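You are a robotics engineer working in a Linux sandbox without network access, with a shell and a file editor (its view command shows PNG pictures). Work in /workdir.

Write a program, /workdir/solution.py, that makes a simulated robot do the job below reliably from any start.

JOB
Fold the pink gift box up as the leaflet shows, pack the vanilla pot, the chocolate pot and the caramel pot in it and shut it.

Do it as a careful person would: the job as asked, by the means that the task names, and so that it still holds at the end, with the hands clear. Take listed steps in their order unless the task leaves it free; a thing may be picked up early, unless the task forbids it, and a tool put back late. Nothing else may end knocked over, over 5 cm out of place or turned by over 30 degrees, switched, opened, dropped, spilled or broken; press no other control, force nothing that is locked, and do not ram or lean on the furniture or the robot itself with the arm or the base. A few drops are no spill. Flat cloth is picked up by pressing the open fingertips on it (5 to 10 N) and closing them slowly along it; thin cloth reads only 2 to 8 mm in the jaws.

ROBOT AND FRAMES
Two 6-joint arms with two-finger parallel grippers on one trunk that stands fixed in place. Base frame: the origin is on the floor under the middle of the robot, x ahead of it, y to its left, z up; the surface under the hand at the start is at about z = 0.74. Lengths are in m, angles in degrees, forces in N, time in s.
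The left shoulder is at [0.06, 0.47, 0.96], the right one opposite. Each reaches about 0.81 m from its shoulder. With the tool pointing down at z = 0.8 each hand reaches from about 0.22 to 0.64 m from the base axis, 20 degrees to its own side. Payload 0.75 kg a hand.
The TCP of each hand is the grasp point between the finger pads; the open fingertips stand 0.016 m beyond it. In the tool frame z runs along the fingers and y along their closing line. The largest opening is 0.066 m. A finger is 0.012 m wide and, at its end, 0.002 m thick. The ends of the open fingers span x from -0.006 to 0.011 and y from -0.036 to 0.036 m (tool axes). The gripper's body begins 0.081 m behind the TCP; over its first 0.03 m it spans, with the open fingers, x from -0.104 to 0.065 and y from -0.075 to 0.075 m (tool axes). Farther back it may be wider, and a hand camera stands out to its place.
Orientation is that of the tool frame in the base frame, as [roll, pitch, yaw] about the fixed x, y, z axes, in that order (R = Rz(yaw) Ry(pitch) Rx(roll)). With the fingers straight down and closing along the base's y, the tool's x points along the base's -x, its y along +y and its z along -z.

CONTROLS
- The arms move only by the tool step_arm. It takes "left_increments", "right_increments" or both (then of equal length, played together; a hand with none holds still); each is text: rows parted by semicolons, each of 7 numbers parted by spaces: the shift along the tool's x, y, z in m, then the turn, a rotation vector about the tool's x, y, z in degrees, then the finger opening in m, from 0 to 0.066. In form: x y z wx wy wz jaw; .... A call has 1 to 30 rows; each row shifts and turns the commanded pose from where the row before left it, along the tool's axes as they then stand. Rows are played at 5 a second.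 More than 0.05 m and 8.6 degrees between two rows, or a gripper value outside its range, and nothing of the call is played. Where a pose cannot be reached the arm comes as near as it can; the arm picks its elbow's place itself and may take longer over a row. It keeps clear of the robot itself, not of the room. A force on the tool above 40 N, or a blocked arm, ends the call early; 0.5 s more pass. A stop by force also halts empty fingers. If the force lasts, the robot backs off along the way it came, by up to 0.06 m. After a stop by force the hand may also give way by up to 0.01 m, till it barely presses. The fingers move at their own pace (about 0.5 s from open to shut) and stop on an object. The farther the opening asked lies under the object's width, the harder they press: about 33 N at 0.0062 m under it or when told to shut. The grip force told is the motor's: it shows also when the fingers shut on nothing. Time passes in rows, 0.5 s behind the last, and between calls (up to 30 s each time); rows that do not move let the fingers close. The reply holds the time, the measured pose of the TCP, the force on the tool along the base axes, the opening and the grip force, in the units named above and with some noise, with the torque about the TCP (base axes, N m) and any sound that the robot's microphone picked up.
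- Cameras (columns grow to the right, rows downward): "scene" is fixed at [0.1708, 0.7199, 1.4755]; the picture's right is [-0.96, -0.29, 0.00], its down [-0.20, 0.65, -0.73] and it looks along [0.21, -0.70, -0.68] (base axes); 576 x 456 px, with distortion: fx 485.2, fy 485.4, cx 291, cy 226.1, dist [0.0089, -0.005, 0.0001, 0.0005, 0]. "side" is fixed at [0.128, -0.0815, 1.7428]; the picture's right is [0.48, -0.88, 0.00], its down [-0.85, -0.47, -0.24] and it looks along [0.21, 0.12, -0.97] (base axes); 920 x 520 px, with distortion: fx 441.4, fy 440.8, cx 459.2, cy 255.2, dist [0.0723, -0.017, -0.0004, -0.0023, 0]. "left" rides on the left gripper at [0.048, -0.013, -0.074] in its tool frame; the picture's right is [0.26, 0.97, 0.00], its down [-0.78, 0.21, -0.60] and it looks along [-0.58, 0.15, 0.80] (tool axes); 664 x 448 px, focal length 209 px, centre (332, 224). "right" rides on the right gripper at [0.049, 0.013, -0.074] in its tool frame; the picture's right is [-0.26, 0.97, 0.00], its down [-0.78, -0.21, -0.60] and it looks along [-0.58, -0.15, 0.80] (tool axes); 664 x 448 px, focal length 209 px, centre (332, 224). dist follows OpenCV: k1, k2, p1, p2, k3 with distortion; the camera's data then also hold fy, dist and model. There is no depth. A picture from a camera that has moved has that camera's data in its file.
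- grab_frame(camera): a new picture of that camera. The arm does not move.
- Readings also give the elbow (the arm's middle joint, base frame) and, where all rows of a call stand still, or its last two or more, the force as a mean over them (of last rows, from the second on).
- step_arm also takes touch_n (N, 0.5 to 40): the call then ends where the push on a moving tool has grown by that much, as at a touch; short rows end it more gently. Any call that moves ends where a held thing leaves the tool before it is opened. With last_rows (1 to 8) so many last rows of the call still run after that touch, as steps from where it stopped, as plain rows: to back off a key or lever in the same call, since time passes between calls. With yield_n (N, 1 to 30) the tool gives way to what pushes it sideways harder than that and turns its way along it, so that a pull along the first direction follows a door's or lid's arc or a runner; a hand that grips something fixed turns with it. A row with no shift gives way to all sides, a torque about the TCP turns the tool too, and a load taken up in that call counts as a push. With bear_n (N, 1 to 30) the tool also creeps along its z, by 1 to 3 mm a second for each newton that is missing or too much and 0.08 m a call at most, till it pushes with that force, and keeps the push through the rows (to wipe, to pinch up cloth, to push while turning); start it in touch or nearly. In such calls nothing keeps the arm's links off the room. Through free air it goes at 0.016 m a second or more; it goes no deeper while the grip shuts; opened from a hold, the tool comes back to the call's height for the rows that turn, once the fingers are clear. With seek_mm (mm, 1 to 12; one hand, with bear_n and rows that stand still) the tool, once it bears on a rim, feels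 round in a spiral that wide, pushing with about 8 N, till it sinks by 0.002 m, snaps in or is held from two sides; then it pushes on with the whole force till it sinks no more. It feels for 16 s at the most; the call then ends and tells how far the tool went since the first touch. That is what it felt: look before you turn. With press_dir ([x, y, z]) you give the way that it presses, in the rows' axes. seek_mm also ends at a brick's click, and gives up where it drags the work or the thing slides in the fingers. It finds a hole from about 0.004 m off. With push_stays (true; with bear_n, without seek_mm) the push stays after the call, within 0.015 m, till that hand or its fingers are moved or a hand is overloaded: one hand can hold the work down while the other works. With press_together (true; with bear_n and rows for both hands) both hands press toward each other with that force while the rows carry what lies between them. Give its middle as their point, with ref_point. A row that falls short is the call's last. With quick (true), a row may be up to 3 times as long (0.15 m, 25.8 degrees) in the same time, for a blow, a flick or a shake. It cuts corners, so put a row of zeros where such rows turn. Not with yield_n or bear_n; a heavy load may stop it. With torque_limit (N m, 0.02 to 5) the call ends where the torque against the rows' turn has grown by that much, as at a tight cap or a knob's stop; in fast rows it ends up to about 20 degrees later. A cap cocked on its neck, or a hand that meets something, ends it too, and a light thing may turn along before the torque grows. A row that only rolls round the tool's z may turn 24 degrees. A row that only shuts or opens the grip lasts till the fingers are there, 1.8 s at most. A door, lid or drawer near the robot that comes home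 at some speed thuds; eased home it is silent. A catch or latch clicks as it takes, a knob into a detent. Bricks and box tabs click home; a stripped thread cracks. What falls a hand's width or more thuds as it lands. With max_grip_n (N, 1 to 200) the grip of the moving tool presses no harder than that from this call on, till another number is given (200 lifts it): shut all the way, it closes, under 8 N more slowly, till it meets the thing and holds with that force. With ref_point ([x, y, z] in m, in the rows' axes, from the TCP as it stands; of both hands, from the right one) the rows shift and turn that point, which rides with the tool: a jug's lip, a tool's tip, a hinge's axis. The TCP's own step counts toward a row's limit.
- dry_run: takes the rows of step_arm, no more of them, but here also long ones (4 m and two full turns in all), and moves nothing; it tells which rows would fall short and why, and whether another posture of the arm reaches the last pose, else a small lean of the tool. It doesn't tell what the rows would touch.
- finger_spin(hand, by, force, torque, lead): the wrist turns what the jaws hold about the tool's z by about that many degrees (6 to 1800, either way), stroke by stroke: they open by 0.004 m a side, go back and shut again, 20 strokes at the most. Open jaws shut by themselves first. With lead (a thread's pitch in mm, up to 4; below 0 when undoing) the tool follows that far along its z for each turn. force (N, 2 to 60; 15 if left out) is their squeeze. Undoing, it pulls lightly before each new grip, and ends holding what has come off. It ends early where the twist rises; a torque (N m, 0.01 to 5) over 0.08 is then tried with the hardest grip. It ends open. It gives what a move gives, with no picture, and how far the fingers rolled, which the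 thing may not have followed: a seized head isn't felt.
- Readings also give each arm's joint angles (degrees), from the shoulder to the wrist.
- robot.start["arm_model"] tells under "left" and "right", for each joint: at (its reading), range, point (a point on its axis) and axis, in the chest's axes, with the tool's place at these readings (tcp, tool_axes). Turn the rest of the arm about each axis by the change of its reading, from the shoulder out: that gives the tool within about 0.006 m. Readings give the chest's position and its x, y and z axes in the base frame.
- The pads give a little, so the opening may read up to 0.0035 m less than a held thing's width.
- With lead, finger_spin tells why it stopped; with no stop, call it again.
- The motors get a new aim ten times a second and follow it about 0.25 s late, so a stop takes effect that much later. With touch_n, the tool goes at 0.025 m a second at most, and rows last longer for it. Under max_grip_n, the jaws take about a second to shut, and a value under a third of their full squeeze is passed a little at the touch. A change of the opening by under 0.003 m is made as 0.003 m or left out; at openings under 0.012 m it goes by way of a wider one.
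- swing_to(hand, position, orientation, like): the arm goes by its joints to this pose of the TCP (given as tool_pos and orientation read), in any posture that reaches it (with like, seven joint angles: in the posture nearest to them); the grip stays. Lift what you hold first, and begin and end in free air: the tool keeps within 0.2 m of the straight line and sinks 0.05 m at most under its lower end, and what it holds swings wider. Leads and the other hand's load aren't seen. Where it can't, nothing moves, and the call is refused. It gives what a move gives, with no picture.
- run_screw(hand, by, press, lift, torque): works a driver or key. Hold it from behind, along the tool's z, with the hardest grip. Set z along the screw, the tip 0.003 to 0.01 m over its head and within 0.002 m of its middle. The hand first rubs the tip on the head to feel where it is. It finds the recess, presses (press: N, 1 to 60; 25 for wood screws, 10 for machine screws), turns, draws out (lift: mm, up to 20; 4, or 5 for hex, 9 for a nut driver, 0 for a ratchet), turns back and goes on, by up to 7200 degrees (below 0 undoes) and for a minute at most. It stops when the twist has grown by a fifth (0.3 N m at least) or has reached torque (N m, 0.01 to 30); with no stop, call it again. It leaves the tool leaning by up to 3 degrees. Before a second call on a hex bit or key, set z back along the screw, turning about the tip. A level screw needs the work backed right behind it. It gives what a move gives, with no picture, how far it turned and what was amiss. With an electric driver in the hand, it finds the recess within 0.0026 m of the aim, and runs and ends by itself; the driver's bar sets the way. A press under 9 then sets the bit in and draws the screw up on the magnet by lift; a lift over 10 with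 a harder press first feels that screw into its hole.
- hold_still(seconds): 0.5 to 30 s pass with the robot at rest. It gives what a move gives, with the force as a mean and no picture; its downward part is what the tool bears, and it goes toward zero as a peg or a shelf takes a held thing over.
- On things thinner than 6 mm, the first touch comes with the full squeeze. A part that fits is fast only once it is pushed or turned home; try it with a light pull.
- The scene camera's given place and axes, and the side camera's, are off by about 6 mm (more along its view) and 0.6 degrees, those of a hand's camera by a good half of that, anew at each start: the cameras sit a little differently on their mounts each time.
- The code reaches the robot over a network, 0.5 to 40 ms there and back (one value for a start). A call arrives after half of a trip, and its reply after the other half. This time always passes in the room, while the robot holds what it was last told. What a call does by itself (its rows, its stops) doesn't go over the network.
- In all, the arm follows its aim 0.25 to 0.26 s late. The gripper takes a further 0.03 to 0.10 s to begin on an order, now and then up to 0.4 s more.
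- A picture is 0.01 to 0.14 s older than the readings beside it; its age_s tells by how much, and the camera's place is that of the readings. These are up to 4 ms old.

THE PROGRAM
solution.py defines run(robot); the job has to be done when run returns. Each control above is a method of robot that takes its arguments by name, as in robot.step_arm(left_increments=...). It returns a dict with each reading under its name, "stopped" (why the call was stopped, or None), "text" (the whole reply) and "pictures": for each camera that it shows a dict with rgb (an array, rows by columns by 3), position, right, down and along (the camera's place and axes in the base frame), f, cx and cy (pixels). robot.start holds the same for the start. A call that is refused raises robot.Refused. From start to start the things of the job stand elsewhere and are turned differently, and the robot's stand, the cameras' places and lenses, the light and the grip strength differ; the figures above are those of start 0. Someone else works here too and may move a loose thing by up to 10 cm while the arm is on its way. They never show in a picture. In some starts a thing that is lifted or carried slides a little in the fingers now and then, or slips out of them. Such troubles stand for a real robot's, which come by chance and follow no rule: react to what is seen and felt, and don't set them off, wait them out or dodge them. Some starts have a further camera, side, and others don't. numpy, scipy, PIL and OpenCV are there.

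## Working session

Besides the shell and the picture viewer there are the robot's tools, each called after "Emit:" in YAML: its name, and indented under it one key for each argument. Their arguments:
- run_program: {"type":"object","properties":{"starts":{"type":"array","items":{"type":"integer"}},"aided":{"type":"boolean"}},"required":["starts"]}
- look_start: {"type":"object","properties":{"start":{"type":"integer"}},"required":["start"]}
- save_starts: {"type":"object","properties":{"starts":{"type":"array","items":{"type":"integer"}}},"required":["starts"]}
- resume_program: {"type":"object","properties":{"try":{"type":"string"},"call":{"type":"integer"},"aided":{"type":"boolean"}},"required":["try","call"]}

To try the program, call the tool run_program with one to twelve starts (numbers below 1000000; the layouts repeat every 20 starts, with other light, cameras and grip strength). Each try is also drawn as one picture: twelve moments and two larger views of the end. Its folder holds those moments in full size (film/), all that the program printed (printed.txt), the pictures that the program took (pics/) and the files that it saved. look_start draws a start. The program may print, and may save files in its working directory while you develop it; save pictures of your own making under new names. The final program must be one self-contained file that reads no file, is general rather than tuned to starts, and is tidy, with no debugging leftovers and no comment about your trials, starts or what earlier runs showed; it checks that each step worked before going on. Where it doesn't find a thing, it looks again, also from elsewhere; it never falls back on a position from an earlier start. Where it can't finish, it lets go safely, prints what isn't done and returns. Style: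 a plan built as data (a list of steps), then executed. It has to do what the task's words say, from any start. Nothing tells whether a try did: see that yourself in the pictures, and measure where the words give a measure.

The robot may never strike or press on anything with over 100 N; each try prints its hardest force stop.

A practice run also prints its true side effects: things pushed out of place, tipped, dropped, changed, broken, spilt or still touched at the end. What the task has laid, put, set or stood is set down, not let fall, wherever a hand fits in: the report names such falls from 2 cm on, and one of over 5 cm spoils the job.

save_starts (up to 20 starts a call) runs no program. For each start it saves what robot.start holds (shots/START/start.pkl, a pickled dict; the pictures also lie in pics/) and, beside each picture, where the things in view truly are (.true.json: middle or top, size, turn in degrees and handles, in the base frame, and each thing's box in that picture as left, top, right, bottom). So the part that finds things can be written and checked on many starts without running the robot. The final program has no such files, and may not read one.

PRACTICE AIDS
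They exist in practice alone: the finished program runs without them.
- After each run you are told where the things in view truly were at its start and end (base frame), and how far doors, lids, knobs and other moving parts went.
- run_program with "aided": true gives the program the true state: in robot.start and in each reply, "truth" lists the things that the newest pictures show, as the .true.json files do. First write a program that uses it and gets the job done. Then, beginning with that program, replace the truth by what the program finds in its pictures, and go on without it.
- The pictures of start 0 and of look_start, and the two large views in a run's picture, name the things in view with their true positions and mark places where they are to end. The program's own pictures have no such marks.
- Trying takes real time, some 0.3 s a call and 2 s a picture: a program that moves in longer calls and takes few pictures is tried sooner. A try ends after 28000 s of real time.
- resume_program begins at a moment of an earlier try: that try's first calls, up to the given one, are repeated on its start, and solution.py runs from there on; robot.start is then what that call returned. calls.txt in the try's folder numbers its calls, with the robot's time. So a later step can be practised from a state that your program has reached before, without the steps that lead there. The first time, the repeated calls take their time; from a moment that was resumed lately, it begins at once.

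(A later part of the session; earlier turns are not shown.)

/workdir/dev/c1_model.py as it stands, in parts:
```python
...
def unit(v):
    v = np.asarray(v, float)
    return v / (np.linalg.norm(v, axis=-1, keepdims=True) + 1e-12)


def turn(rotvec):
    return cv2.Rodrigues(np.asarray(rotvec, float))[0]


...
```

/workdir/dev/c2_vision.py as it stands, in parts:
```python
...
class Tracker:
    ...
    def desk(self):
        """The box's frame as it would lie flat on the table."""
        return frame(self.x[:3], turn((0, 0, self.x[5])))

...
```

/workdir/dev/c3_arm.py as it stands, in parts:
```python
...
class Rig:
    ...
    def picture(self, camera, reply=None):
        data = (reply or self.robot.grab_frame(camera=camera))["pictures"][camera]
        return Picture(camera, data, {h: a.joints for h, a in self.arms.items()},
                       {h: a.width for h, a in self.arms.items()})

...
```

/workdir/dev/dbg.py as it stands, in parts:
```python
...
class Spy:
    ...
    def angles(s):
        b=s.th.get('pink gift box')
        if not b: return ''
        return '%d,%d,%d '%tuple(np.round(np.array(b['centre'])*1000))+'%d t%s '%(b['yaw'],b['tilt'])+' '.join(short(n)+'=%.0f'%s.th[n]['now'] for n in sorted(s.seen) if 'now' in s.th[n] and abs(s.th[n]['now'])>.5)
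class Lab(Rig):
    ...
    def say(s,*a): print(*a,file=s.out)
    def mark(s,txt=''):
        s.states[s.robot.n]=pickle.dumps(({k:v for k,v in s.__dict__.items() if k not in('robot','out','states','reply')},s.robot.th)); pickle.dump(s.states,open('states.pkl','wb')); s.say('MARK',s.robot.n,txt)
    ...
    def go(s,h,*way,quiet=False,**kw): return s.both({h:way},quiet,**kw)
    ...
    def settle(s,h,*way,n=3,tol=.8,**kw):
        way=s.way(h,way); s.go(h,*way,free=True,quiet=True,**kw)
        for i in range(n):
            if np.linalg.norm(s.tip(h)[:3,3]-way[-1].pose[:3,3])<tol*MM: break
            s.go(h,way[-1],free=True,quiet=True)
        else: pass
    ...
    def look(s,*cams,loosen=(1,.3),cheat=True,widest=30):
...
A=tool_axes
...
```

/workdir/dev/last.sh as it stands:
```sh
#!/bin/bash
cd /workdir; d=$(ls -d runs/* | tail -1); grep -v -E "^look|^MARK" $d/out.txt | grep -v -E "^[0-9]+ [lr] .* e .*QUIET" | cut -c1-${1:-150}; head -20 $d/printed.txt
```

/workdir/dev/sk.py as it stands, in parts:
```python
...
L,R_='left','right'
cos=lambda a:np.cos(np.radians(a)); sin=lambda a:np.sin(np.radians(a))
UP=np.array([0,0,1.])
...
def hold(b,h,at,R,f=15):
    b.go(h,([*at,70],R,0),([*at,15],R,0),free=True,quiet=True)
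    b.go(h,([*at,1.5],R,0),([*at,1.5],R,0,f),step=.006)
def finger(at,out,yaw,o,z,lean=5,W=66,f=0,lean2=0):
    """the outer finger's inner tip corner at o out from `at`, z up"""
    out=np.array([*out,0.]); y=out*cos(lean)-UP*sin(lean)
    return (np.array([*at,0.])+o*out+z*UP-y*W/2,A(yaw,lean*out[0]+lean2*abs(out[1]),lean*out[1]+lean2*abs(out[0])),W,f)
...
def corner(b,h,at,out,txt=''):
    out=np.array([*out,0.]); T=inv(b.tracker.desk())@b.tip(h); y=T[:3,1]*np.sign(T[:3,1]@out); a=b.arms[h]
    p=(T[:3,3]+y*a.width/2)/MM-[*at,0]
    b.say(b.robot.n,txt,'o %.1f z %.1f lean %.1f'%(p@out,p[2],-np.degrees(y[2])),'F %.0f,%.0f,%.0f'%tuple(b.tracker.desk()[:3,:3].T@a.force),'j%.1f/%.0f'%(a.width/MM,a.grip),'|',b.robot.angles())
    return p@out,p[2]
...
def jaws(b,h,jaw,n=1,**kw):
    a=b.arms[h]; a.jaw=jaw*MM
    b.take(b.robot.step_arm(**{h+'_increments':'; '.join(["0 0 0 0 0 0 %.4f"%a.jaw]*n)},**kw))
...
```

Emit:
resume_program:
  try: "018_start6"
  call: 12
  aided: true

```text
start 6: the program ran to its end; ended at 128 s after 65 calls; force stops 0; side effects: gift box is still touched; picture: runs/023_start6/film.png
truly, at the start (base frame, m): pink gift box middle [0.35, 0.163, 0.741], turned -108.0 degrees; vanilla pot middle [0.341, -0.184, 0.771], turned -87.0 degrees; pink gift box inside top [0.354, 0.161, 0.742], turned -108.0 degrees; chocolate pot middle [0.428, -0.161, 0.771], turned -75.0 degrees; caramel pot middle [0.515, -0.138, 0.771], turned -63.0 degrees; pink gift box front wall middle [0.275, 0.187, 0.741], turned to 0.0 degrees (shut 90.0, open 0.0); pink gift box back wall middle [0.425, 0.138, 0.741], turned to -0.0 degrees (shut 90.0, open 0.0); pink gift box right outer wall middle [0.308, 0.035, 0.741], turned to -0.0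 degrees (shut 90.0, open 0.0); pink gift box right front ear middle [0.237, 0.068, 0.741], turned to -0.0 degrees (shut 90.0, open 0.0); pink gift box right back ear middle [0.384, 0.019, 0.741], turned to 0.0 degrees (shut 90.0, open 0.0); pink gift box right wall top middle [0.299, 0.007, 0.741], turned to -0.0 degrees (shut 90.0, open 0.0); pot board middle [0.428, -0.161, 0.745], turned -75.0 degrees; pink gift box right inner wall middle [0.289, -0.022, 0.741], turned to -0.0 degrees (shut 90.0, open 0.0); pink gift box lid middle [0.499, 0.113, 0.741], turned to -0.0 degrees (shut 90.0, open 0.0); pink gift box left outer wall middle [0.392, 0.29, 0.741], turned to -0.0 degrees (shut 90.0, open 0.0); pink gift box right lid wing middle [0.463, 0.001, 0.741], turned to 0.0 degrees (shut 90.0, open 0.0)
truly, at the end (base frame, m): pink gift box middle [0.35, 0.154, 0.741], turned -93.0 degrees; vanilla pot middle [0.341, -0.184, 0.771], turned -87.0 degrees; pink gift box inside top [0.354, 0.154, 0.742], turned -93.0 degrees; chocolate pot middle [0.428, -0.161, 0.771], turned -75.0 degrees; caramel pot middle [0.515, -0.138, 0.771], turned -63.0 degrees; pink gift box right outer wall middle [0.344, 0.021, 0.741], turned to 0.0 degrees (shut 90.0, open 0.0); pink gift box left inner wall middle [0.36, 0.348, 0.741], turned to 0.0 degrees (shut 90.0, open 0.0); pink gift box back wall middle [0.429, 0.151, 0.741], turned to 0.0 degrees (shut 90.0, open 0.0); pink gift box right back ear middle [0.422, 0.025, 0.741], turned to 0.0 degrees (shut 90.0, open 0.0); pink gift box left wall top middle [0.358, 0.318, 0.741], turned to -0.1 degrees (shut 90.0, open 0.0); pink gift box front wall middle [0.272, 0.158, 0.741], turned to 0.1 degrees (shut 90.0, open 0.0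); pink gift box right wall top middle [0.342, -0.01, 0.741], turned to -0.2 degrees (shut 90.0, open 0.0); pink gift box right front ear middle [0.267, 0.033, 0.741], turned to 0.0 degrees (shut 90.0, open 0.0); pink gift box left outer wall middle [0.357, 0.288, 0.741], turned to 0.0 degrees (shut 90.0, open 0.0); pink gift box left back ear middle [0.434, 0.276, 0.741], turned to 0.0 degrees (shut 90.0, open 0.0); pink gift box right inner wall middle [0.341, -0.039, 0.741], turned to 0.2 degrees (shut 90.0, open 0.0)
truly, parts that move: pink gift box front wall turns from 90 (shut) to 0 (open) degrees: 0 at the start, 0 to 0.1 on the way, 0.1 at the end; pink gift box back wall turns from 90 (shut) to 0 (open) degrees: -0 at the start, -0 to -0 on the way, 0 at the end; pink gift box right outer wall turns from 90 (shut) to 0 (open) degrees: -0 at the start, -0 to 0.1 on the way, 0 at the end; pink gift box right front ear turns from 90 (shut) to 0 (open) degrees: -0 at the start, -0 to -0 on the way, 0 at the end; pink gift box right back ear turns from 90 (shut) to 0 (open) degrees: 0 at the start, 0 to 0 on the way, 0 at the end; pink gift box right wall top turns from 90 (shut) to 0 (open) degrees: -0 at the start, -0.2 to -0 on the way, -0.2 at the end; pink gift box right inner wall turns from 90 (shut) to 0 (open) degrees: -0 at the start, -0 to 0.2 on the way, 0.2 at the end; pink gift box lid turns from 90 (shut) to 0 (open) degrees: -0 at the start, -0 to -0 on the way, -0 at the end
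```

```bash
/workdir/dev/last.sh
```

```text
--- 5 1 4
17 press o 119.4 z -2.2 lean 4.6 F -1,0,4 j66.0/0 | 350,155,741 -92 t0 
18 close o 114.9 z -3.0 lean 4.6 F -2,-0,4 j50.7/1 | 350,155,741 -92 t0 
19 close o 114.9 z -3.1 lean 4.6 F -1,1,4 j50.7/1 | 350,155,741 -92 t0 
20 arc o 113.5 z 9.5 lean 4.7 F -1,-1,-5 j50.3/0 | 350,155,741 -92 t0 li=1 lt=1
21 arc o 90.8 z 31.3 lean 4.9 F -0,-0,-4 j19.0/0 | 350,155,741 -92 t0 li=1 lt=1
--- 5 2 4
28 press o 118.5 z -1.6 lean 5.0 F 0,1,3 j66.0/0 | 350,155,741 -92 t0 li=1 lt=1
29 close o 114.7 z -2.7 lean 4.8 F -2,0,2 j48.6/1 | 350,155,741 -92 t0 li=1 lt=1
30 close o 114.6 z -2.8 lean 4.8 F -2,-1,2 j48.3/2 | 350,155,741 -92 t0 li=1 lt=1
31 arc o 114.0 z 7.5 lean 4.7 F -3,-2,-6 j48.6/2 | 350,155,741 -92 t0 li=4 lo=2 lt=4
32 arc o 106.6 z 29.3 lean 4.6 F -3,-2,-3 j42.2/2 | 350,155,741 -93 t0 li=14 lo=3 lt=14
--- 5 3 4
39 press o 117.3 z -2.3 lean 5.1 F 1,2,3 j66.0/0 | 350,155,741 -93 t0 
40 close o 114.6 z -3.1 lean 4.9 F -4,1,7 j41.5/2 | 350,155,741 -93 t0 
41 close o 114.6 z -3.1 lean 4.9 F -4,1,6 j41.5/2 | 350,155,741 -93 t0 
42 arc o 114.5 z 6.8 lean 4.8 F -5,-2,-5 j41.5/3 | 350,155,741 -93 t0 li=2 lo=3 lt=2
43 arc o 96.9 z 29.1 lean 4.8 F 0,1,-4 j30.6/0 | 350,154,741 -93 t0 
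--- 15 2 4
50 press o 117.9 z -2.1 lean 14.8 F -1,1,6 j65.6/0 | 350,155,741 -93 t0 
51 close o 114.1 z -1.6 lean 14.7 F -4,1,1 j42.8/2 | 350,154,741 -93 t0 
52 close o 114.1 z -1.8 lean 14.7 F -5,1,3 j42.8/1 | 350,154,741 -93 t0 
53 arc o 99.1 z 12.8 lean 15.0 F 0,1,-5 j30.3/0 | 350,154,741 -93 t0 lo=1
54 arc o 91.1 z 34.0 lean 14.8 F 0,1,-5 j18.4/0 | 350,154,741 -93 t0 lo=1
--- 25 2 4
61 press o 117.9 z -1.4 lean 24.2 F -1,2,8 j65.3/0 | 350,154,741 -93 t0 lo=1
62 close o 114.6 z -0.0 lean 23.8 F -3,2,2 j42.2/1 | 350,154,741 -93 t0 lo=1
63 close o 114.5 z -0.2 lean 23.8 F -3,1,2 j42.2/1 | 350,154,741 -93 t0 lo=1
64 arc o 113.5 z 10.9 lean 24.1 F -4,-2,-5 j39.8/2 | 350,154,741 -93 t0 li=4 lo=2 lt=4
65 arc o 96.4 z 36.0 lean 24.1 F 0,-1,-5 j25.2/0 | 350,154,741 -93 t0 
--- 35 3 6
72 press o 117.8 z -1.0 lean 33.0 F 0,-0,12 j64.6/0 | 350,154,741 -93 t0 
73 close o 101.5 z 7.1 lean 32.4 F 0,-0,2 j18.7/0 | 350,154,741 -93 t0 
74 close o 101.5 z 7.1 lean 32.4 F -0,-1,3 j18.7/0 | 350,154,741 -93 t0 
75 arc o 98.9 z 21.2 lean 33.0 F 0,3,-5 j18.7/0 | 350,154,741 -93 t0 
76 arc o 96.6 z 39.1 lean 32.9 F -0,5,-5 j18.7/0 | 350,154,741 -93 t0 
```

```bash
cd /workdir/dev && cat >> sk.py <<'EOF'
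def tangent(b,h,toward):
    """unit soft direction (desk frame) on the side of `toward`, and its cosine"""
    r=b.tip(h)[:3,3]-b.chains[h].points[0]; t=b.tracker.desk()[:3,:3].T@unit(np.cross(UP,r)); c=t@toward
    return t*np.sign(c),abs(c)
def pry5(b,h,at,out,yaw,arc,P=4,N=3,lean=3,lean2=0,roll=0,W=66,gap=2.5,look=True):
    """at: the point of the edge; arc: list of (shift vector mm) of the edge"""
    o3=np.array([*out,0.]); C=lambda t:corner(b,h,at,out,t)
    def S(d,f=0,r=0):
        p,R,w,f=finger(at,out,yaw,0,0,lean,W,f,lean2); c=np.array([*at,0.]); Q=turn(o3*np.radians(r))
        return (c+Q@(p-c)+d,Q@R,w,f)
    if look: b.settle(h,S(o3*gap+UP*40),n=1); b.look(h,loosen=(1,.5))
    b.settle(h,S(o3*gap+UP*8),n=2)
    b.go(h,S(o3*gap),S(o3*gap-UP,P),step=.004,quiet=True); o,z=C('press')
    t,c=tangent(b,h,-o3); Ft=t*N/c; d0=o3*gap+t*gap/c
    way=[S(d0-UP,Ft-UP*P),S(d0-UP,Ft-UP*P),S(d0-UP,Ft-UP*P*.66),S(d0-UP,Ft-UP*P*.33),S(d0-UP,Ft),S(d0,Ft),S(d0+UP,Ft),S(d0+UP*2,Ft)]
    way+=[S(d0+a,Ft,roll*min(1,(i+1)/3)) for i,a in enumerate(arc)]
    b.go(h,*way,quiet=True,swing=8.4); C('up')
    return S,d0
def arc(out,ell,ts): return [(np.array([*out,0.])*(cos(t)-1)+UP*sin(t))*ell for t in ts]
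EOF
cat > ../solution.py <<'EOF'
import sys; sys.path.insert(0,'/workdir/dev')
from sk import *
def run(robot):
    b=Lab(robot,('018',12)); h=L
    for at,out,yaw,ts in [((-221,25),(-1,0),0,(10,20,30)),((-30,-106.8),(0,-1),-90,(6,11,15))]:
      for N,roll in [(2,0),(3,0),(2,20),(3,20),(4.5,20)]:
        b.say('---',N,roll); a=arc(out,56,ts)
        S,d0=pry5(b,h,at,out,yaw,a,N=N,roll=roll)
        jaws(b,h,66,n=10); corner(b,h,at,out,'wait')
        b.go(h,S(np.array([*out,0])*12+UP*a[-1][2]),quiet=True)
EOF
```

```text
(no output)
```

Emit:
resume_program:
  try: "018_start6"
  call: 12
  aided: true

```text
start 6: the program ran to its end; ended at 146 s after 97 calls; force stops 3, the hardest at 45 N; side effects: gift box is still touched; picture: runs/024_start6/film.png
truly, at the start (base frame, m): pink gift box middle [0.35, 0.163, 0.741], turned -108.0 degrees; vanilla pot middle [0.341, -0.184, 0.771], turned -87.0 degrees; pink gift box inside top [0.354, 0.161, 0.742], turned -108.0 degrees; chocolate pot middle [0.428, -0.161, 0.771], turned -75.0 degrees; caramel pot middle [0.515, -0.138, 0.771], turned -63.0 degrees; pink gift box front wall middle [0.275, 0.187, 0.741], turned to 0.0 degrees (shut 90.0, open 0.0); pink gift box back wall middle [0.425, 0.138, 0.741], turned to -0.0 degrees (shut 90.0, open 0.0); pink gift box right outer wall middle [0.308, 0.035, 0.741], turned to -0.0 degrees (shut 90.0, open 0.0); pink gift box right front ear middle [0.237, 0.068, 0.741], turned to -0.0 degrees (shut 90.0, open 0.0); pink gift box right back ear middle [0.384, 0.019, 0.741], turned to 0.0 degrees (shut 90.0, open 0.0); pink gift box right wall top middle [0.299, 0.007, 0.741], turned to -0.0 degrees (shut 90.0, open 0.0); pot board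 middle [0.428, -0.161, 0.745], turned -75.0 degrees; pink gift box right inner wall middle [0.289, -0.022, 0.741], turned to -0.0 degrees (shut 90.0, open 0.0); pink gift box lid middle [0.499, 0.113, 0.741], turned to -0.0 degrees (shut 90.0, open 0.0); pink gift box left outer wall middle [0.392, 0.29, 0.741], turned to -0.0 degrees (shut 90.0, open 0.0); pink gift box right lid wing middle [0.463, 0.001, 0.741], turned to 0.0 degrees (shut 90.0, open 0.0)
truly, at the end (base frame, m): pink gift box middle [0.401, 0.135, 0.741], turned -96.0 degrees; vanilla pot middle [0.341, -0.184, 0.771], turned -87.0 degrees; pink gift box inside top [0.405, 0.135, 0.742], turned -96.0 degrees; chocolate pot middle [0.428, -0.161, 0.771], turned -75.0 degrees; caramel pot middle [0.515, -0.138, 0.771], turned -63.0 degrees; pink gift box front wall middle [0.323, 0.144, 0.742], turned to 1.3 degrees (shut 90.0, open 0.0); pink gift box right outer wall middle [0.387, 0.002, 0.741], turned to 0.0 degrees (shut 90.0, open 0.0); pink gift box right back ear middle [0.465, 0.002, 0.741], turned to 0.1 degrees (shut 90.0, open 0.0); pink gift box right front ear middle [0.311, 0.019, 0.742], turned to 0.0 degrees (shut 90.0, open 0.0); pink gift box right wall top middle [0.383, -0.028, 0.741], turned to -0.2 degrees (shut 90.0, open 0.0); pink gift box back wall middle [0.48, 0.127, 0.741], turned to 0.0 degrees (shut 90.0, open 0.0); pink gift box left front ear middle [0.338, 0.269, 0.742], turned to 0.0 degrees (shut 90.0, open 0.0); pink gift box right inner wall middle [0.38, -0.057, 0.741], turned to 0.2 degrees (shut 90.0, open 0.0); pink gift box left outer wall middle [0.416, 0.268, 0.741], turned to -0.0 degrees (shut 90.0, open 0.0); pink gift box right lid wing middle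 [0.546, 0.001, 0.741], turned to 0.0 degrees (shut 90.0, open 0.0); pink gift box lid middle [0.557, 0.118, 0.741], turned to 0.0 degrees (shut 90.0, open 0.0)
truly, parts that move: pink gift box front wall turns from 90 (shut) to 0 (open) degrees: 0 at the start, 0 to 1.4 on the way, 1.3 at the end; pink gift box back wall turns from 90 (shut) to 0 (open) degrees: -0 at the start, -0 to 0.1 on the way, 0 at the end; pink gift box right outer wall turns from 90 (shut) to 0 (open) degrees: -0 at the start, -0 to 0.3 on the way, 0 at the end; pink gift box right front ear turns from 90 (shut) to 0 (open) degrees: -0 at the start, -0 to -0 on the way, 0 at the end; pink gift box right back ear turns from 90 (shut) to 0 (open) degrees: 0 at the start, 0 to 0.1 on the way, 0.1 at the end; pink gift box right wall top turns from 90 (shut) to 0 (open) degrees: -0 at the start, -0.2 to -0 on the way, -0.2 at the end; pink gift box right inner wall turns from 90 (shut) to 0 (open) degrees: -0 at the start, -0 to 0.2 on the way, 0.2 at the end; pink gift box lid turns from 90 (shut) to 0 (open) degrees: -0 at the start, -0 to 0.2 on the way, 0 at the end
```

```bash
/workdir/dev/last.sh
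```

```text
--- 2 0
18 press o 2.1 z -3.1 lean 3.2 F 0,-1,2 j66.0/0 | 350,155,741 -92 t0 
19 up o -10.4 z 28.4 lean 3.1 F 1,0,-5 j66.0/0 | 350,155,741 -92 t0 li=1 lt=1
20 wait o -10.7 z 29.1 lean 3.2 F -1,-0,-5 j66.0/0 | 350,155,741 -92 t0 li=1 lt=1
--- 3 0
28 press o 2.5 z -1.7 lean 3.1 F 0,0,2 j66.0/0 | 350,155,741 -92 t0 li=1 lt=1
29 up o -7.1 z 27.4 lean 3.0 F -4,-2,-5 j66.0/1 | 350,155,741 -93 t0 li=13 lo=3 lt=13
30 wait o -7.6 z 27.9 lean 3.0 F -2,-2,-5 j66.0/1 | 350,155,741 -93 t0 li=13 lo=3 lt=13
--- 2 20
38 press o 3.9 z -2.9 lean 2.9 F 1,2,4 j66.0/0 | 350,155,741 -93 t0 
39 up o -10.6 z 27.6 lean 2.7 F -1,-5,2 j66.0/0 | 350,155,741 -93 t0 li=1 lt=1
40 wait o -10.8 z 28.3 lean 2.7 F -1,-5,-0 j66.0/0 | 350,155,741 -93 t0 li=1 lt=1
--- 3 20
48 press o 3.7 z -2.4 lean 2.8 F -0,2,3 j66.0/0 | 350,155,741 -93 t0 li=1 lt=1
49 up o -7.8 z 29.3 lean 2.7 F -4,-6,2 j66.0/0 | 350,155,741 -93 t0 li=10 lo=8 lt=11
50 wait o -7.9 z 29.7 lean 2.7 F -3,-7,2 j66.0/0 | 350,155,741 -93 t0 li=10 lo=8 lt=11
--- 4.5 20
58 press o 3.1 z -2.4 lean 3.1 F -0,2,3 j66.0/0 | 350,155,741 -93 t0 
59 up o -11.3 z 29.7 lean 2.4 F -4,-6,2 j66.0/1 | 350,154,741 -93 t0 li=17 lt=20
60 wait o -11.7 z 29.9 lean 2.6 F -4,-6,2 j66.0/1 | 350,154,741 -93 t0 li=18 lt=20
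--- 2 0
STOP stopped in row 17 (left hand): the force on the tool passed its limit at 45 N (the readings are from after the
STOP stopped in row 4 (left hand): the arm was blocked (hand on the other arm); the commanded pose is now the measu
STOP stopped in row 4 (left hand): the force on the tool passed its limit at 40 N (the readings are from after the 
STOP stopped in row 4 (left hand): the force on the tool passed its limit at 40 N (the readings are from after the 
68 press o 3.2 z -1.2 lean 3.1 F -1,1,7 j65.6/0 | 384,133,741 -90 t0 lt=6
69 up o -6.2 z 14.6 lean 3.5 F 0,-0,-5 j66.0/0 | 384,133,741 -90 t0 lt=6
70 wait o -6.5 z 15.2 lean 3.5 F 1,-1,-5 j66.0/0 | 384,133,741 -90 t0 lt=6
--- 3 0
78 press o 2.8 z -1.6 lean 2.9 F 0,1,11 j65.6/0 | 384,133,741 -90 t0 
79 up o -9.7 z 14.3 lean 3.6 F 0,1,-5 j66.0/0 | 387,133,741 -91 t0 F=1 lt=6
80 wait o -10.8 z 15.5 lean 3.6 F -1,-0,-4 j66.0/0 | 387,133,741 -91 t0 F=1 lt=6
--- 2 20
88 press o 3.0 z -1.4 lean 2.9 F 2,2,8 j65.6/0 | 387,133,741 -91 t0 F=1 lt=6
89 up o -7.6 z 15.0 lean 3.2 F 4,4,-4 j66.0/0 | 390,134,741 -91 t0 F=1 lt=6
90 wait o -7.3 z 15.6 lean 3.0 F 3,4,-5 j66.0/0 | 390,134,741 -91 t0 F=1 lt=6
--- 3 20
97 press o 2.8 z -1.6 lean 3.2 F 1,1,9 j66.0/0 | 390,134,741 -91 t0 F=1 lt=6
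98 up o -9.2 z 15.4 lean 3.5 F 4,4,-4 j66.0/0 | 394,134,741 -93 t0 F=1 lt=6
99 wait o -8.7 z 15.9 lean 3.4 F 4,5,-4 j66.0/0 | 394,134,741 -93 t0 F=1 lt=6
--- 4.5 20
106 press o 1.7 z -1.6 lean 3.3 F 2,2,11 j65.6/0 | 394,134,741 -93 t0 F=1 lt=6
107 up o -12.6 z 14.7 lean 3.5 F 3,5,-4 j66.0/0 | 401,135,741 -96 t0 F=1 lt=6
108 wait o -12.7 z 15.0 lean 3.5 F 3,4,-3 j66.0/0 | 401,135,741 -96 t0 F=1 lt=6
```

```bash
cd /workdir && cat > solution.py <<'EOF'
import sys; sys.path.insert(0,'/workdir/dev')
from sk import *
def run(robot):
    b=Lab(robot,('018',12)); h=L
    b.go(h,([-150,-60,120],A(-90,0,0)),quiet=True)
    for at,out,yaw,ts in [((-70,-106.8),(0,-1),-90,(6,11,15))]:
      for N,roll in [(2,0),(3,0),(4,0),(5,0),(3,20),(4,20),(6,20)]:
        b.say('---',N,roll); a=arc(out,56,ts)
        S,d0=pry5(b,h,at,out,yaw,a,N=N,roll=roll)
        jaws(b,h,66,n=10); corner(b,h,at,out,'wait'); b.say(b.arms[R_].force)
        b.go(h,S(np.array([*out,0])*12+UP*a[-1][2]),quiet=True)
EOF
```

```text
(no output)
```

Emit:
resume_program:
  try: "018_start6"
  call: 12
  aided: true

```text
start 6: the program ran to its end; ended at 107 s after 66 calls; force stops 0; side effects: gift box is still touched; picture: runs/025_start6/film.png
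truly, at the start (base frame, m): pink gift box middle [0.35, 0.163, 0.741], turned -108.0 degrees; vanilla pot middle [0.341, -0.184, 0.771], turned -87.0 degrees; pink gift box inside top [0.354, 0.161, 0.742], turned -108.0 degrees; chocolate pot middle [0.428, -0.161, 0.771], turned -75.0 degrees; caramel pot middle [0.515, -0.138, 0.771], turned -63.0 degrees; pink gift box front wall middle [0.275, 0.187, 0.741], turned to 0.0 degrees (shut 90.0, open 0.0); pink gift box back wall middle [0.425, 0.138, 0.741], turned to -0.0 degrees (shut 90.0, open 0.0); pink gift box right outer wall middle [0.308, 0.035, 0.741], turned to -0.0 degrees (shut 90.0, open 0.0); pink gift box right front ear middle [0.237, 0.068, 0.741], turned to -0.0 degrees (shut 90.0, open 0.0); pink gift box right back ear middle [0.384, 0.019, 0.741], turned to 0.0 degrees (shut 90.0, open 0.0); pink gift box right wall top middle [0.299, 0.007, 0.741], turned to -0.0 degrees (shut 90.0, open 0.0); pot board middle [0.428, -0.161, 0.745], turned -75.0 degrees; pink gift box right inner wall middle [0.289, -0.022, 0.741], turned to -0.0 degrees (shut 90.0, open 0.0); pink gift box lid middle [0.499, 0.113, 0.741], turned to -0.0 degrees (shut 90.0, open 0.0); pink gift box left outer wall middle [0.392, 0.29, 0.741], turned to -0.0 degrees (shut 90.0, open 0.0); pink gift box right lid wing middle [0.463, 0.001, 0.741], turned to 0.0 degrees (shut 90.0, open 0.0)
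truly, at the end (base frame, m): pink gift box middle [0.358, 0.155, 0.741], turned -98.0 degrees; vanilla pot middle [0.341, -0.184, 0.771], turned -87.0 degrees; pink gift box inside top [0.362, 0.154, 0.742], turned -98.0 degrees; chocolate pot middle [0.428, -0.161, 0.771], turned -75.0 degrees; caramel pot middle [0.515, -0.138, 0.771], turned -63.0 degrees; pink gift box front wall middle [0.28, 0.165, 0.741], turned to 0.7 degrees (shut 90.0, open 0.0); pink gift box left front ear middle [0.298, 0.289, 0.741], turned to 0.0 degrees (shut 90.0, open 0.0); pink gift box right outer wall middle [0.34, 0.022, 0.741], turned to 0.1 degrees (shut 90.0, open 0.0); pink gift box back wall middle [0.437, 0.144, 0.741], turned to 0.0 degrees (shut 90.0, open 0.0); pink gift box right back ear middle [0.418, 0.02, 0.741], turned to 0.1 degrees (shut 90.0, open 0.0); pink gift box right wall top middle [0.336, -0.008, 0.741], turned to -0.2 degrees (shut 90.0, open 0.0); pink gift box right front ear middle [0.265, 0.04, 0.741], turned to 0.1 degrees (shut 90.0, open 0.0); pink gift box left outer wall middle [0.376, 0.287, 0.741], turned to 0.3 degrees (shut 90.0, open 0.0); pink gift box right inner wall middle [0.333, -0.038, 0.741], turned to 0.2 degrees (shut 90.0, open 0.0); pink gift box left wall top middle [0.38, 0.317, 0.741], turned to -0.2 degrees (shut 90.0, open 0.0); pink gift box lid middle [0.514, 0.134, 0.741], turned to -0.1 degrees (shut 90.0, open 0.0)
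truly, parts that move: pink gift box front wall turns from 90 (shut) to 0 (open) degrees: 0 at the start, 0 to 1.2 on the way, 0.7 at the end; pink gift box back wall turns from 90 (shut) to 0 (open) degrees: -0 at the start, -0 to 0.1 on the way, 0 at the end; pink gift box right outer wall turns from 90 (shut) to 0 (open) degrees: -0 at the start, -0 to 0.4 on the way, 0.1 at the end; pink gift box right front ear turns from 90 (shut) to 0 (open) degrees: -0 at the start, -0 to 0.1 on the way, 0.1 at the end; pink gift box right back ear turns from 90 (shut) to 0 (open) degrees: 0 at the start, 0 to 0.1 on the way, 0.1 at the end; pink gift box right wall top turns from 90 (shut) to 0 (open) degrees: -0 at the start, -0.2 to -0 on the way, -0.2 at the end; pink gift box right inner wall turns from 90 (shut) to 0 (open) degrees: -0 at the start, -0 to 0.2 on the way, 0.2 at the end; pink gift box lid turns from 90 (shut) to 0 (open) degrees: -0 at the start, -0.1 to -0 on the way, -0.1 at the end
```

```bash
/workdir/dev/last.sh
```

```text
--- 2 0
20 press o 2.6 z -2.5 lean 2.9 F 1,1,7 j66.0/0 | 350,155,741 -92 t0 
21 up o -7.1 z 14.2 lean 3.1 F 1,-0,-5 j66.0/0 | 350,155,741 -93 t0 F=1
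22 wait o -7.5 z 14.7 lean 3.2 F 0,2,-6 j66.0/0 | 350,155,741 -93 t0 F=1
[ 0.  -2.3 23.5]
--- 3 0
29 press o 1.7 z -1.7 lean 3.3 F 0,1,2 j66.0/0 | 350,155,741 -93 t0 F=1
30 up o -8.8 z 15.3 lean 3.6 F -1,-0,-6 j66.0/0 | 350,155,741 -93 t0 
31 wait o -9.4 z 16.3 lean 3.6 F -0,-1,-5 j66.0/0 | 350,155,741 -93 t0 
[-0.9 -1.2 22.5]
--- 4 0
37 press o -1.1 z -0.3 lean 3.4 F 0,2,8 j65.6/0 | 350,155,741 -93 t0 
38 up o -10.0 z 15.6 lean 3.5 F 0,-1,-6 j66.0/0 | 352,155,741 -94 t0 
39 wait o -10.3 z 15.9 lean 3.5 F 1,0,-5 j66.0/0 | 352,155,741 -94 t0 
[-0.8 -2.1 22.9]
--- 5 0
47 press o 1.4 z -1.6 lean 3.2 F 2,1,15 j66.0/0 | 352,155,741 -94 t0 
48 up o -10.4 z 14.0 lean 3.4 F -0,-0,-6 j66.0/0 | 354,155,741 -95 t0 F=1
49 wait o -11.2 z 14.8 lean 3.4 F 1,-0,-5 j66.0/0 | 354,155,741 -95 t0 F=1
[-0.7 -1.8 22.7]
--- 3 20
57 press o 5.1 z -1.6 lean 2.8 F 0,1,3 j66.0/0 | 354,155,741 -95 t0 F=1
58 up o -7.3 z 14.5 lean 3.7 F 3,5,-4 j66.0/0 | 354,155,741 -95 t0 F=1
59 wait o -7.3 z 15.0 lean 3.4 F 2,4,-4 j66.0/0 | 354,155,741 -95 t0 F=1
[-0.5 -0.8 22.8]
--- 4 20
67 press o 3.9 z -1.8 lean 2.8 F -0,-0,8 j65.6/0 | 354,155,741 -95 t0 F=1
68 up o -8.2 z 14.5 lean 3.1 F 2,5,-5 j66.0/0 | 355,155,741 -96 t0 F=1
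69 wait o -7.9 z 14.8 lean 2.9 F 3,5,-4 j66.0/0 | 355,155,741 -96 t0 F=1
[-0.7 -0.3 22.5]
--- 6 20
75 press o 3.4 z -1.7 lean 2.6 F -1,-1,5 j66.0/0 | 355,155,741 -96 t0 F=1
76 up o -16.1 z 15.3 lean 4.0 F 3,5,-4 j66.0/0 | 358,155,741 -98 t0 F=1
77 wait o -16.6 z 15.7 lean 3.9 F 2,4,-4 j66.0/0 | 358,155,741 -98 t0 F=1
[ 0.3 -0.9 23.3]
```

```bash
cd /workdir && cat > solution.py <<'EOF'
import sys; sys.path.insert(0,'/workdir/dev')
from sk import *
def run(robot):
    b=Lab(robot,('018',12)); h=L
    b.go(h,([-150,-60,120],A(90,0,0)),quiet=True)
    at,out,yaw=(10,-106.8),(0,-1),90; at=(-25,-106.8); o3=np.array([*out,0.]); gap=2.5; P=4
    def C(t): corner(b,h,at,out,t+' %.1f'%b.robot.th['front']['now'])
    def S(d,f=0):
        p,R,w,f=finger(at,out,yaw,0,0,3,66,f,0); return (p+d,R,w,f)
    for N in (3.5,):
        b.settle(h,S(o3*gap+UP*40),n=1); b.look(h,loosen=(1,.5))
        b.settle(h,S(o3*gap+UP*8),n=2)
        b.go(h,S(o3*gap),S(o3*gap-UP,P),step=.004,quiet=True); C('press')
        t,c=tangent(b,h,-o3); Ft=t*N/c; d0=o3*gap+t*gap/c
        for i,w in enumerate([S(d0-UP,Ft-UP*P),S(d0-UP,Ft-UP*P*.5),S(d0-UP,Ft)]+[S(d0+UP*k,Ft) for k in (0,1,2,3,4,6,8)]):
            b.go(h,w,quiet=True); C(str(i)); p=b.picture(h); cv2.imwrite('s%d.png'%i,p.rgb[::-1,::-1,::-1])
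EOF
```

```text
(no output)
```

Emit:
resume_program:
  try: "018_start6"
  call: 12
  aided: true

```text
start 6: the program ran to its end; ended at 38 s after 26 calls; force stops 0; side effects: gift box is still touched; picture: runs/026_start6/film.png
truly, at the start (base frame, m): pink gift box middle [0.35, 0.163, 0.741], turned -108.0 degrees; vanilla pot middle [0.341, -0.184, 0.771], turned -87.0 degrees; pink gift box inside top [0.354, 0.161, 0.742], turned -108.0 degrees; chocolate pot middle [0.428, -0.161, 0.771], turned -75.0 degrees; caramel pot middle [0.515, -0.138, 0.771], turned -63.0 degrees; pink gift box front wall middle [0.275, 0.187, 0.741], turned to 0.0 degrees (shut 90.0, open 0.0); pink gift box back wall middle [0.425, 0.138, 0.741], turned to -0.0 degrees (shut 90.0, open 0.0); pink gift box right outer wall middle [0.308, 0.035, 0.741], turned to -0.0 degrees (shut 90.0, open 0.0); pink gift box right front ear middle [0.237, 0.068, 0.741], turned to -0.0 degrees (shut 90.0, open 0.0); pink gift box right back ear middle [0.384, 0.019, 0.741], turned to 0.0 degrees (shut 90.0, open 0.0); pink gift box right wall top middle [0.299, 0.007, 0.741], turned to -0.0 degrees (shut 90.0, open 0.0); pot board middle [0.428, -0.161, 0.745], turned -75.0 degrees; pink gift box right inner wall middle [0.289, -0.022, 0.741], turned to -0.0 degrees (shut 90.0, open 0.0); pink gift box lid middle [0.499, 0.113, 0.741], turned to -0.0 degrees (shut 90.0, open 0.0); pink gift box left outer wall middle [0.392, 0.29, 0.741], turned to -0.0 degrees (shut 90.0, open 0.0); pink gift box right lid wing middle [0.463, 0.001, 0.741], turned to 0.0 degrees (shut 90.0, open 0.0)
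truly, at the end (base frame, m): pink gift box middle [0.351, 0.155, 0.741], turned -93.0 degrees; vanilla pot middle [0.341, -0.184, 0.771], turned -87.0 degrees; pink gift box inside top [0.355, 0.155, 0.742], turned -93.0 degrees; chocolate pot middle [0.428, -0.161, 0.771], turned -75.0 degrees; caramel pot middle [0.515, -0.138, 0.771], turned -63.0 degrees; pink gift box front wall middle [0.272, 0.159, 0.741], turned to 0.2 degrees (shut 90.0, open 0.0); pink gift box right outer wall middle [0.344, 0.021, 0.741], turned to 0.1 degrees (shut 90.0, open 0.0); pink gift box back wall middle [0.43, 0.151, 0.741], turned to 0.0 degrees (shut 90.0, open 0.0); pink gift box left front ear middle [0.28, 0.284, 0.741], turned to 0.0 degrees (shut 90.0, open 0.0); pink gift box right back ear middle [0.422, 0.025, 0.741], turned to 0.1 degrees (shut 90.0, open 0.0); pink gift box right wall top middle [0.342, -0.009, 0.741], turned to -0.2 degrees (shut 90.0, open 0.0); pink gift box right front ear middle [0.267, 0.033, 0.741], turned to 0.2 degrees (shut 90.0, open 0.0); pink gift box left outer wall middle [0.358, 0.289, 0.741], turned to 0.3 degrees (shut 90.0, open 0.0); pink gift box right inner wall middle [0.341, -0.039, 0.741], turned to 0.2 degrees (shut 90.0, open 0.0); pink gift box left wall top middle [0.36, 0.319, 0.741], turned to -0.2 degrees (shut 90.0, open 0.0); pink gift box lid middle [0.508, 0.147, 0.741], turned to -0.0 degrees (shut 90.0, open 0.0)
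truly, parts that move: pink gift box front wall turns from 90 (shut) to 0 (open) degrees: 0 at the start, 0 to 6.5 on the way, 0.2 at the end; pink gift box back wall turns from 90 (shut) to 0 (open) degrees: -0 at the start, -0 to -0 on the way, 0 at the end; pink gift box right outer wall turns from 90 (shut) to 0 (open) degrees: -0 at the start, -0 to 0.1 on the way, 0.1 at the end; pink gift box right front ear turns from 90 (shut) to 0 (open) degrees: -0 at the start, -0 to 0.2 on the way, 0.2 at the end; pink gift box right back ear turns from 90 (shut) to 0 (open) degrees: 0 at the start, 0 to 0.1 on the way, 0.1 at the end; pink gift box right wall top turns from 90 (shut) to 0 (open) degrees: -0 at the start, -0.2 to -0 on the way, -0.2 at the end; pink gift box right inner wall turns from 90 (shut) to 0 (open) degrees: -0 at the start, -0 to 0.2 on the way, 0.2 at the end; pink gift box lid turns from 90 (shut) to 0 (open) degrees: -0 at the start, -0 to -0 on the way, -0 at the end
```

```bash
/workdir/dev/last.sh; cd /workdir; cat dev/mont.py; python - <<'EOF'
import cv2,glob,numpy as np
d=sorted(glob.glob('/workdir/runs/*'))[-1]
ims=[cv2.imread(f'{d}/s{i}.png') for i in (0,2,4,5,7,9)]
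cv2.imwrite('/workdir/dev/t.png',np.vstack([np.hstack([cv2.resize(i,None,fx=.65,fy=.65) for i in ims[k:k+3]]) for k in (0,3)]))
EOF
```

```text
18 press 0.1 o 2.9 z -1.9 lean 2.7 F 0,-2,5 j66.0/1 | 350,155,741 -92 t0 
19 0 0.1 o 2.7 z -2.1 lean 2.8 F 8,-2,7 j66.0/0 | 350,155,741 -92 t0 
21 1 0.0 o -2.6 z -1.7 lean 2.8 F 4,-1,-3 j66.0/0 | 350,155,741 -93 t0 
23 2 0.1 o -3.0 z -1.6 lean 3.1 F 1,-4,-6 j66.0/0 | 350,155,741 -93 t0 
25 3 1.4 o -3.1 z -0.7 lean 3.1 F 1,-5,-6 j66.0/0 | 351,155,741 -93 t0 F=1
27 4 1.6 o -3.2 z -0.5 lean 3.1 F 1,-4,-6 j66.0/1 | 351,155,741 -93 t0 F=2
29 5 2.8 o -3.4 z 0.8 lean 3.2 F -0,-4,-7 j66.0/1 | 351,155,741 -93 t0 F=3
31 6 3.0 o -3.4 z 1.0 lean 3.2 F 1,-2,-6 j66.0/1 | 351,155,741 -93 t0 F=3
33 7 4.4 o -3.4 z 2.3 lean 3.2 F 0,-3,-7 j66.0/0 | 351,155,741 -93 t0 F=4
35 8 6.4 o -3.8 z 4.8 lean 3.2 F -0,-3,-7 j66.0/0 | 351,155,741 -93 t0 F=6
37 9 0.2 o -8.7 z 8.2 lean 3.5 F 0,0,-6 j66.0/0 | 351,155,741 -93 t0 
import cv2, numpy as np, sys
def mont(ims, cols, w=None):
    if w: ims=[cv2.resize(i,(w,int(i.shape[0]*w/i.shape[1])),interpolation=cv2.INTER_AREA if w<i.shape[1] else cv2.INTER_CUBIC) for i in ims]
    H=max(i.shape[0] for i in ims); W=max(i.shape[1] for i in ims)
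    rows=(len(ims)+cols-1)//cols
    M=np.zeros((rows*H,cols*W,3),np.uint8)
    for k,i in enumerate(ims):
        r,c=divmod(k,cols); M[r*H:r*H+i.shape[0],c*W:c*W+i.shape[1]]=i
    return M
```

View /workdir/dev/t.png

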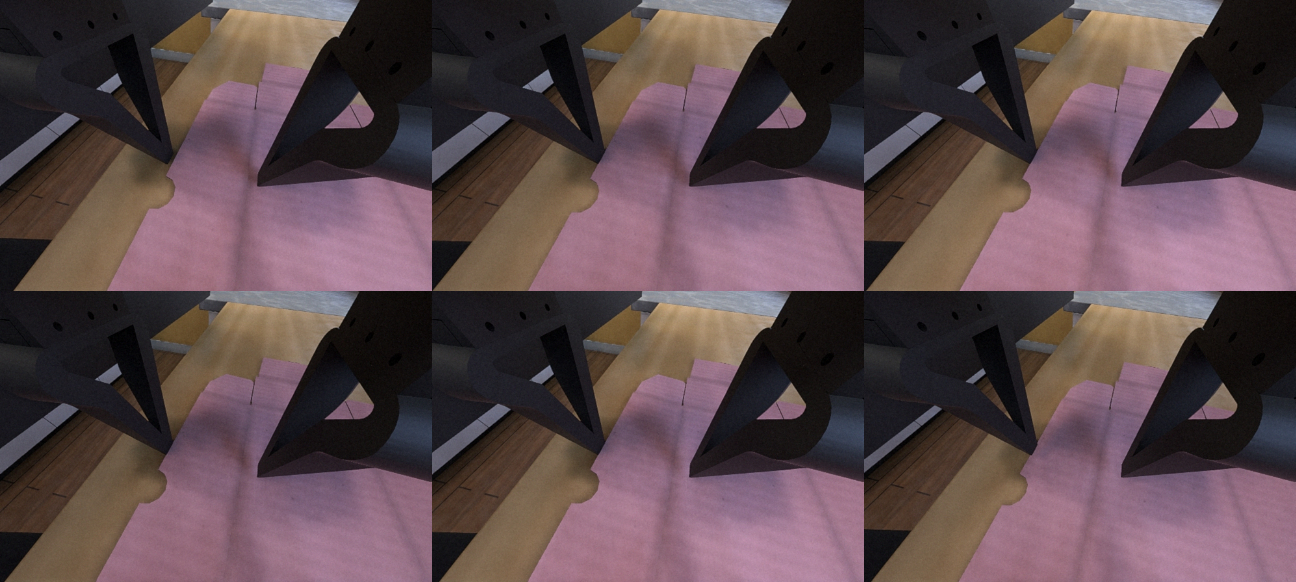

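```bash
cd /workdir/runs; for r in 009 010 011 012 013; do echo "== $r"; grep -v "^import\|^from" ${r}_start0/solution.py | cut -c1-190 | head -24; grep -v -E "^look|^MARK" ${r}_start0/out.txt | sed -E 's/ e \[[^]]*\] \[[^]]*\]//; s/\[0\.[0-9]+, 0\.[0-9]+, 0\.[0-9]+\]//; s/ +/ /g' | cut -c1-110 | awk 'NR%2==0' | head -12; done
```

```text
== 009
def run(robot):
    b=Lab(robot,('008',14)); L='left'
    for top in (15,30,45,55):
        b.settle(L,([-192,22,12],A(0,0,0),66))
        b.go(L,([-192,22,-2],A(0,-1,0),66),step=.004)
        b.go(L,([-192,22,-2],A(0,-1,0),40),max_grip_n=4)
        r=b.arms[L].width/2/MM
        u0=(inv(b.tracker.desk())@b.tip(L))[0,3]/MM+r
        for a in range(5,top+1,5):
            c=np.cos(np.radians(a)); s=np.sin(np.radians(a))
            b.go(L,([u0-r*c,22,-3+(r+2.5)*s],A(0,a,0),40),quiet=a%10 and a!=top)
        b.look('left')
        b.go(L,([u0-r*c,22,(r+2.5)*s],A(0,a,0),66))
        b.go(L,([u0-r*c+40*s,22,(r+2.5)*s+40*c],A(0,a,0),66),([-192,22,90],A(0,0,0),66))
        b.robot.hold_still(seconds=3); b.say(b.robot.angles())
        b.look('left')
        b.mark()
        if b.robot.th['left top']['now']+b.robot.th['left inner']['now']>3: break
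16 l [-192. 22. -2.] F [-1. -2. 14.] j65.6/0 | -91.0 t0 lt=1
19 l [-189.3 22. 2.8] F [-5. -9. 16.] j61.9/3 | -91.0 t0 li=7 lt=7
22 l [-188.8 22. 8.7] F [-4. -5. 3.] j65.8/0 | -91.0 t0 lt=1
 -91.0 t0 lt=1
27 l [-192. 22. -2.] F [-2. -2. 14.] j65.6/0 | -91.0 t0 lt=1
30 l [-189.3 22. 2.9] F [ -5. -10. 14.] j62.6/3 | -92.0 t0 li=7 lt=7
34 l [-185.6 22. 13.9] F [-4. -7. 10.] j61.0/2 | -92.0 t0 li=22 lt=15
37 l [-192. 22. 90.] F [ 2. 7. -2.] j66.0/0 | -92.0 t0 li=4
== 010
def run(robot):
    b=Lab(robot); L='left'
    D=frame((0,0,.74),turn((0,0,-np.pi/2)))
    def dry(h,poses):
        c=b.arms[h].command; rows=[]
        for p in poses:
            p=p@inv(TIP); st=inv(c)@p; c=p
            rows.append(" ".join("%.6f" % n for n in (*st[:3, 3], *np.degrees(turn_of(st)), .066)))
        return robot.dry_run(**{h+'_increments':'; '.join(rows)})
    for yaw,lu,lv in ((90,0,0),(-90,0,0),(0,0,0),(90,0,20)):
        for y in (.2,.1):
            ps=[D@frame((-y,.34,.1),A(yaw/2,lu,lv)),D@frame((-y,.34,0),A(yaw,lu,lv))]+[D@frame((-y,x,0),A(yaw,lu,lv)) for x in np.arange(.32,.195,-.01)]
            r=dry(L,ps); b.say(yaw,lu,lv,y,r['text'][:900])
    b.say(r.keys())
    b.say(robot.start['arm_model']['left']['range'])
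90 0 0 0.1 left hand would fall short: row 11, 12, 13, 14, 15 (row 11: the arm would meet the robot's body; sh
-90 0 0 0.1 left hand would fall short: row 12, 13, 14, 15 (row 12: the arm would meet the robot's body; short
0 0 0 0.1 left hand would fall short: row 13, 14, 15 (row 13: the arm would meet the robot's body; short by 0.
90 0 20 0.1 left hand would fall short: row 15 (row 15: the arm would meet the robot's body; short by 0.011 m 
[[-175.0, 175.0], [-104.0, 70.0], [0.0, 0.0], [2.0, 178.0], [-175.0, 175.0], [-105.0, 126.0], [-175.0, 175.0]]
== 011
def run(robot):
    b=Lab(robot); rng=np.random.default_rng(0); data=[]
    for h,u,v,lu in (('left',-290,20,0),('right',190,100,20)):
        R=A(0,lu,0)
        b.settle(h,([u,v,30],R,0))
        b.go(h,([u,v,0],R),step=.004)
        a=b.arms[h]; q0=a.joints.copy()
        for k in range(40):
            T,p,ax=a.chain.forward(q0); J=np.cross(ax,(T@TIP)[:3,3]-p)
            f=np.r_[rng.uniform(-.5,.5,2),-1]*rng.uniform(5,22)
            lo,hi=a.dead_band(q0)
            q=q0+(lo+hi)/2+J@f/np.array([150,300,300,60,100,50])+rng.normal(size=6)*.004
            pose=a.chain.forward(q)[0]; st=inv(a.command)@pose; a.command=pose
            b.take(robot.step_arm(**{h+'_increments':" ".join("%.6f" % n for n in (*st[:3, 3], *np.degrees(turn_of(st)), 0))+'; 0 0 0 0 0 0 0'*2}))
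            if b.reply['stopped']: a.command=a.pose; b.say('stop'); continue
            T,p,ax=a.chain.forward(a.joints); J=np.c_[np.cross(ax,T[:3,3]-p),ax]
            data.append((h,q-a.joints-(lo+hi)/2,-J@np.r_[a.force,b.reply[h+'_torque']],a.joints-q0,(T@TIP)[:3,3],a.force,f))
        b.go(h,([u,v,100],R))
    pickle.dump(data,open('data.pkl','wb'))
5 l [-290. 20. 0.] F [-0. 1. 2.] j0.0/23 | -91.0 t0 
10 r [190. 100. 30.] F [-1. -0. -5.] j0.0/26 | -91.0 t0 
== 012
def run(robot):
    b=Lab(robot); rng=np.random.default_rng(0); data=[]
    for h,u,v,lu in (('left',-290,20,0),('right',190,100,20)):
        R=A(0,lu,0)
        b.settle(h,([u,v,30],R,0))
        b.go(h,([u,v,0],R),step=.004)
        a=b.arms[h]; q0=a.joints.copy()
        for k in range(30):
            T,p,ax=a.chain.forward(q0); J=np.cross(ax,(T@TIP)[:3,3]-p)
            f=np.r_[rng.uniform(-.4,.4,2),-1]*rng.uniform(5,22)
            lo,hi=a.dead_band(q0)
            q=q0+(lo+hi)/2+J@f/np.array([150,300,300,100,100,50])+rng.normal(size=6)*.002
            pose=a.chain.forward(q)[0]; st=inv(a.command)@pose; a.command=pose
            b.take(robot.step_arm(**{h+'_increments':" ".join("%.6f" % n for n in (*st[:3, 3], *np.degrees(turn_of(st)), 0))+'; 0 0 0 0 0 0 0'*2}))
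            if b.reply['stopped']: a.command=a.pose; b.say('stop'); continue
            T,p,ax=a.chain.forward(a.joints); J=np.c_[np.cross(ax,T[:3,3]-p),ax]
            data.append((h,q-a.joints-(lo+hi)/2,-J@np.r_[a.force,b.reply[h+'_torque']],a.joints-q0,(T@TIP)[:3,3],a.force,f))
        b.go(h,([u,v,100],R))
    pickle.dump(data,open('data.pkl','wb'))
4 l [-290. 20. 0.] F [-1. -5. 3.] j0.0/23 | -91.0 t0 
6 r [190. 100. 30.] F [ 5. -5. 3.] j0.0/26 | -91.0 t0 
8 r [190. 100. 100.] F [ 0. 0. -5.] j0.0/25 | -91.0 t0 
== 013
def run(robot):
    b=Lab(robot)
    drag(b); b.mark()
    b.go(R_,([250,0,200],A(0,15,0)),quiet=True)
    b.settle(L,([-50,-60,90],A(-90,0,0)));b.look(L)
    for k in range(5):
        th=b.robot.th['front']['now']
        if th>86: break
        stroke(b,L,(-50,-51),(0,-1),-90,55.8,th,40 if th<50 else 28,d=4 if th<20 else 8)
        b.mark()
6 r 185,15,1 e -0.2,-0.3,-0.8 F 2,-4,12 j0.0/26 | 310,139,741 -91 t0 
7 r 168,48,1 e -0.4,-6.4,-1.2 F 12,-10,14 j0.0/26 | 334,154,741 -90 t0 
20 l -50,-80,16 e 0.1,0.6,0.4 F 2,0,-3 j65.8/0 | 335,154,741 -90 t0 
22 l -50,-77,1 e -0.3,0.4,-0.8 F -6,-5,8 j57.5/1 | 334,154,741 -90 t0 
24 l -50,-80,77 e -1.3,0.1,0.1 F -0,0,-5 j66.0/0 | 344,151,741 -91 t0 F=1
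29 l -50,-77,1 e -1.3,-0.3,-0.7 F -3,-3,8 j56.3/8 | 343,151,741 -91 t0 F=1
31 l -50,-80,77 e -1.0,-0.8,0.5 F -1,-0,-5 j66.0/0 | 350,149,741 -91 t0 F=12
37 l -50,-80,1 e -0.3,1.4,-1.3 F 2,1,7 j66.0/0 | 350,149,741 -91 t0 F=12
39 l -50,-67,21 e 1.7,-2.8,-0.4 F -4,-7,10 j51.7/5 | 350,149,741 -91 t0 F=52
43 l -50,-76,1 e -1.1,-0.4,-1.0 F -3,-3,15 j65.5/0 | 354,148,741 -91 t0 F=21
45 l -50,-63,21 e 1.2,-2.9,-1.5 F -4,-8,11 j48.3/2 | 356,148,741 -91 t0 F=61
50 l -50,-76,1 e -1.0,0.9,-1.2 F 0,0,11 j66.0/0 | 364,145,741 -91 t0 F=28
```

```bash
cd /workdir && cat > solution.py <<'EOF'
import sys; sys.path.insert(0,'/workdir/dev')
from sk import *
def run(robot):
    b=Lab(robot,('018',10)); h=L
    b.go(h,([-150,-60,120],A(90,0,0)),quiet=True)
    hold(b,R_,(45,25),A(90,45,0),20)
    b.go(h,([0,-75,60],A(90,0,0)),quiet=True); b.mark()
    out,yaw=(0,-1),90; at=(20,-106.8); o3=np.array([*out,0.]); gap=2.5; P=4
    for N,lean in ((3.5,3),(3.5,12),(3.5,20),(7,3),(7,12)):
        def S(d,f=0):
            p,R,w,f=finger(at,out,yaw,0,0,lean,66,f,0); return (p+d,R,w,f)
        def oz():
            T=inv(b.tracker.desk())@b.tip(h); y=T[:3,1]*np.sign(T[:3,1]@o3); p=(T[:3,3]+y*.033)/MM-[*at,0]; return '%.1f,%.1f,%.1f:%.1f'%(p[0],p@o3,p[2],b.robot.th['front']['now'])
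        b.settle(h,S(o3*gap+UP*40),n=1); b.look(h,loosen=(1,.5))
        b.settle(h,S(o3*gap+UP*8),n=2)
        b.go(h,S(o3*gap),S(o3*gap-UP,P),step=.004,quiet=True); log=[oz()]
        t,c=tangent(b,h,-o3); Ft=t*N/c; d0=o3*gap+t*gap/c
        b.go(h,S(d0-UP,Ft-UP*P),S(d0-UP,Ft-UP*P*.5),S(d0-UP,Ft),quiet=True); log.append(oz()); top=0
        for k in range(1,17,2):
            b.go(h,S(d0+UP*k+o3*(np.sqrt(56**2-k*k)-56),Ft),quiet=True); log.append(oz()); a=b.robot.th['front']['now']; top=max(top,a)
            if a<top-1 or (k>4 and a<1.5): break
        b.say(N,lean,' '.join(log),'|',b.robot.angles())
        b.go(h,S(o3*15+UP*16),quiet=True)
EOF
```

```text
(no output)
```

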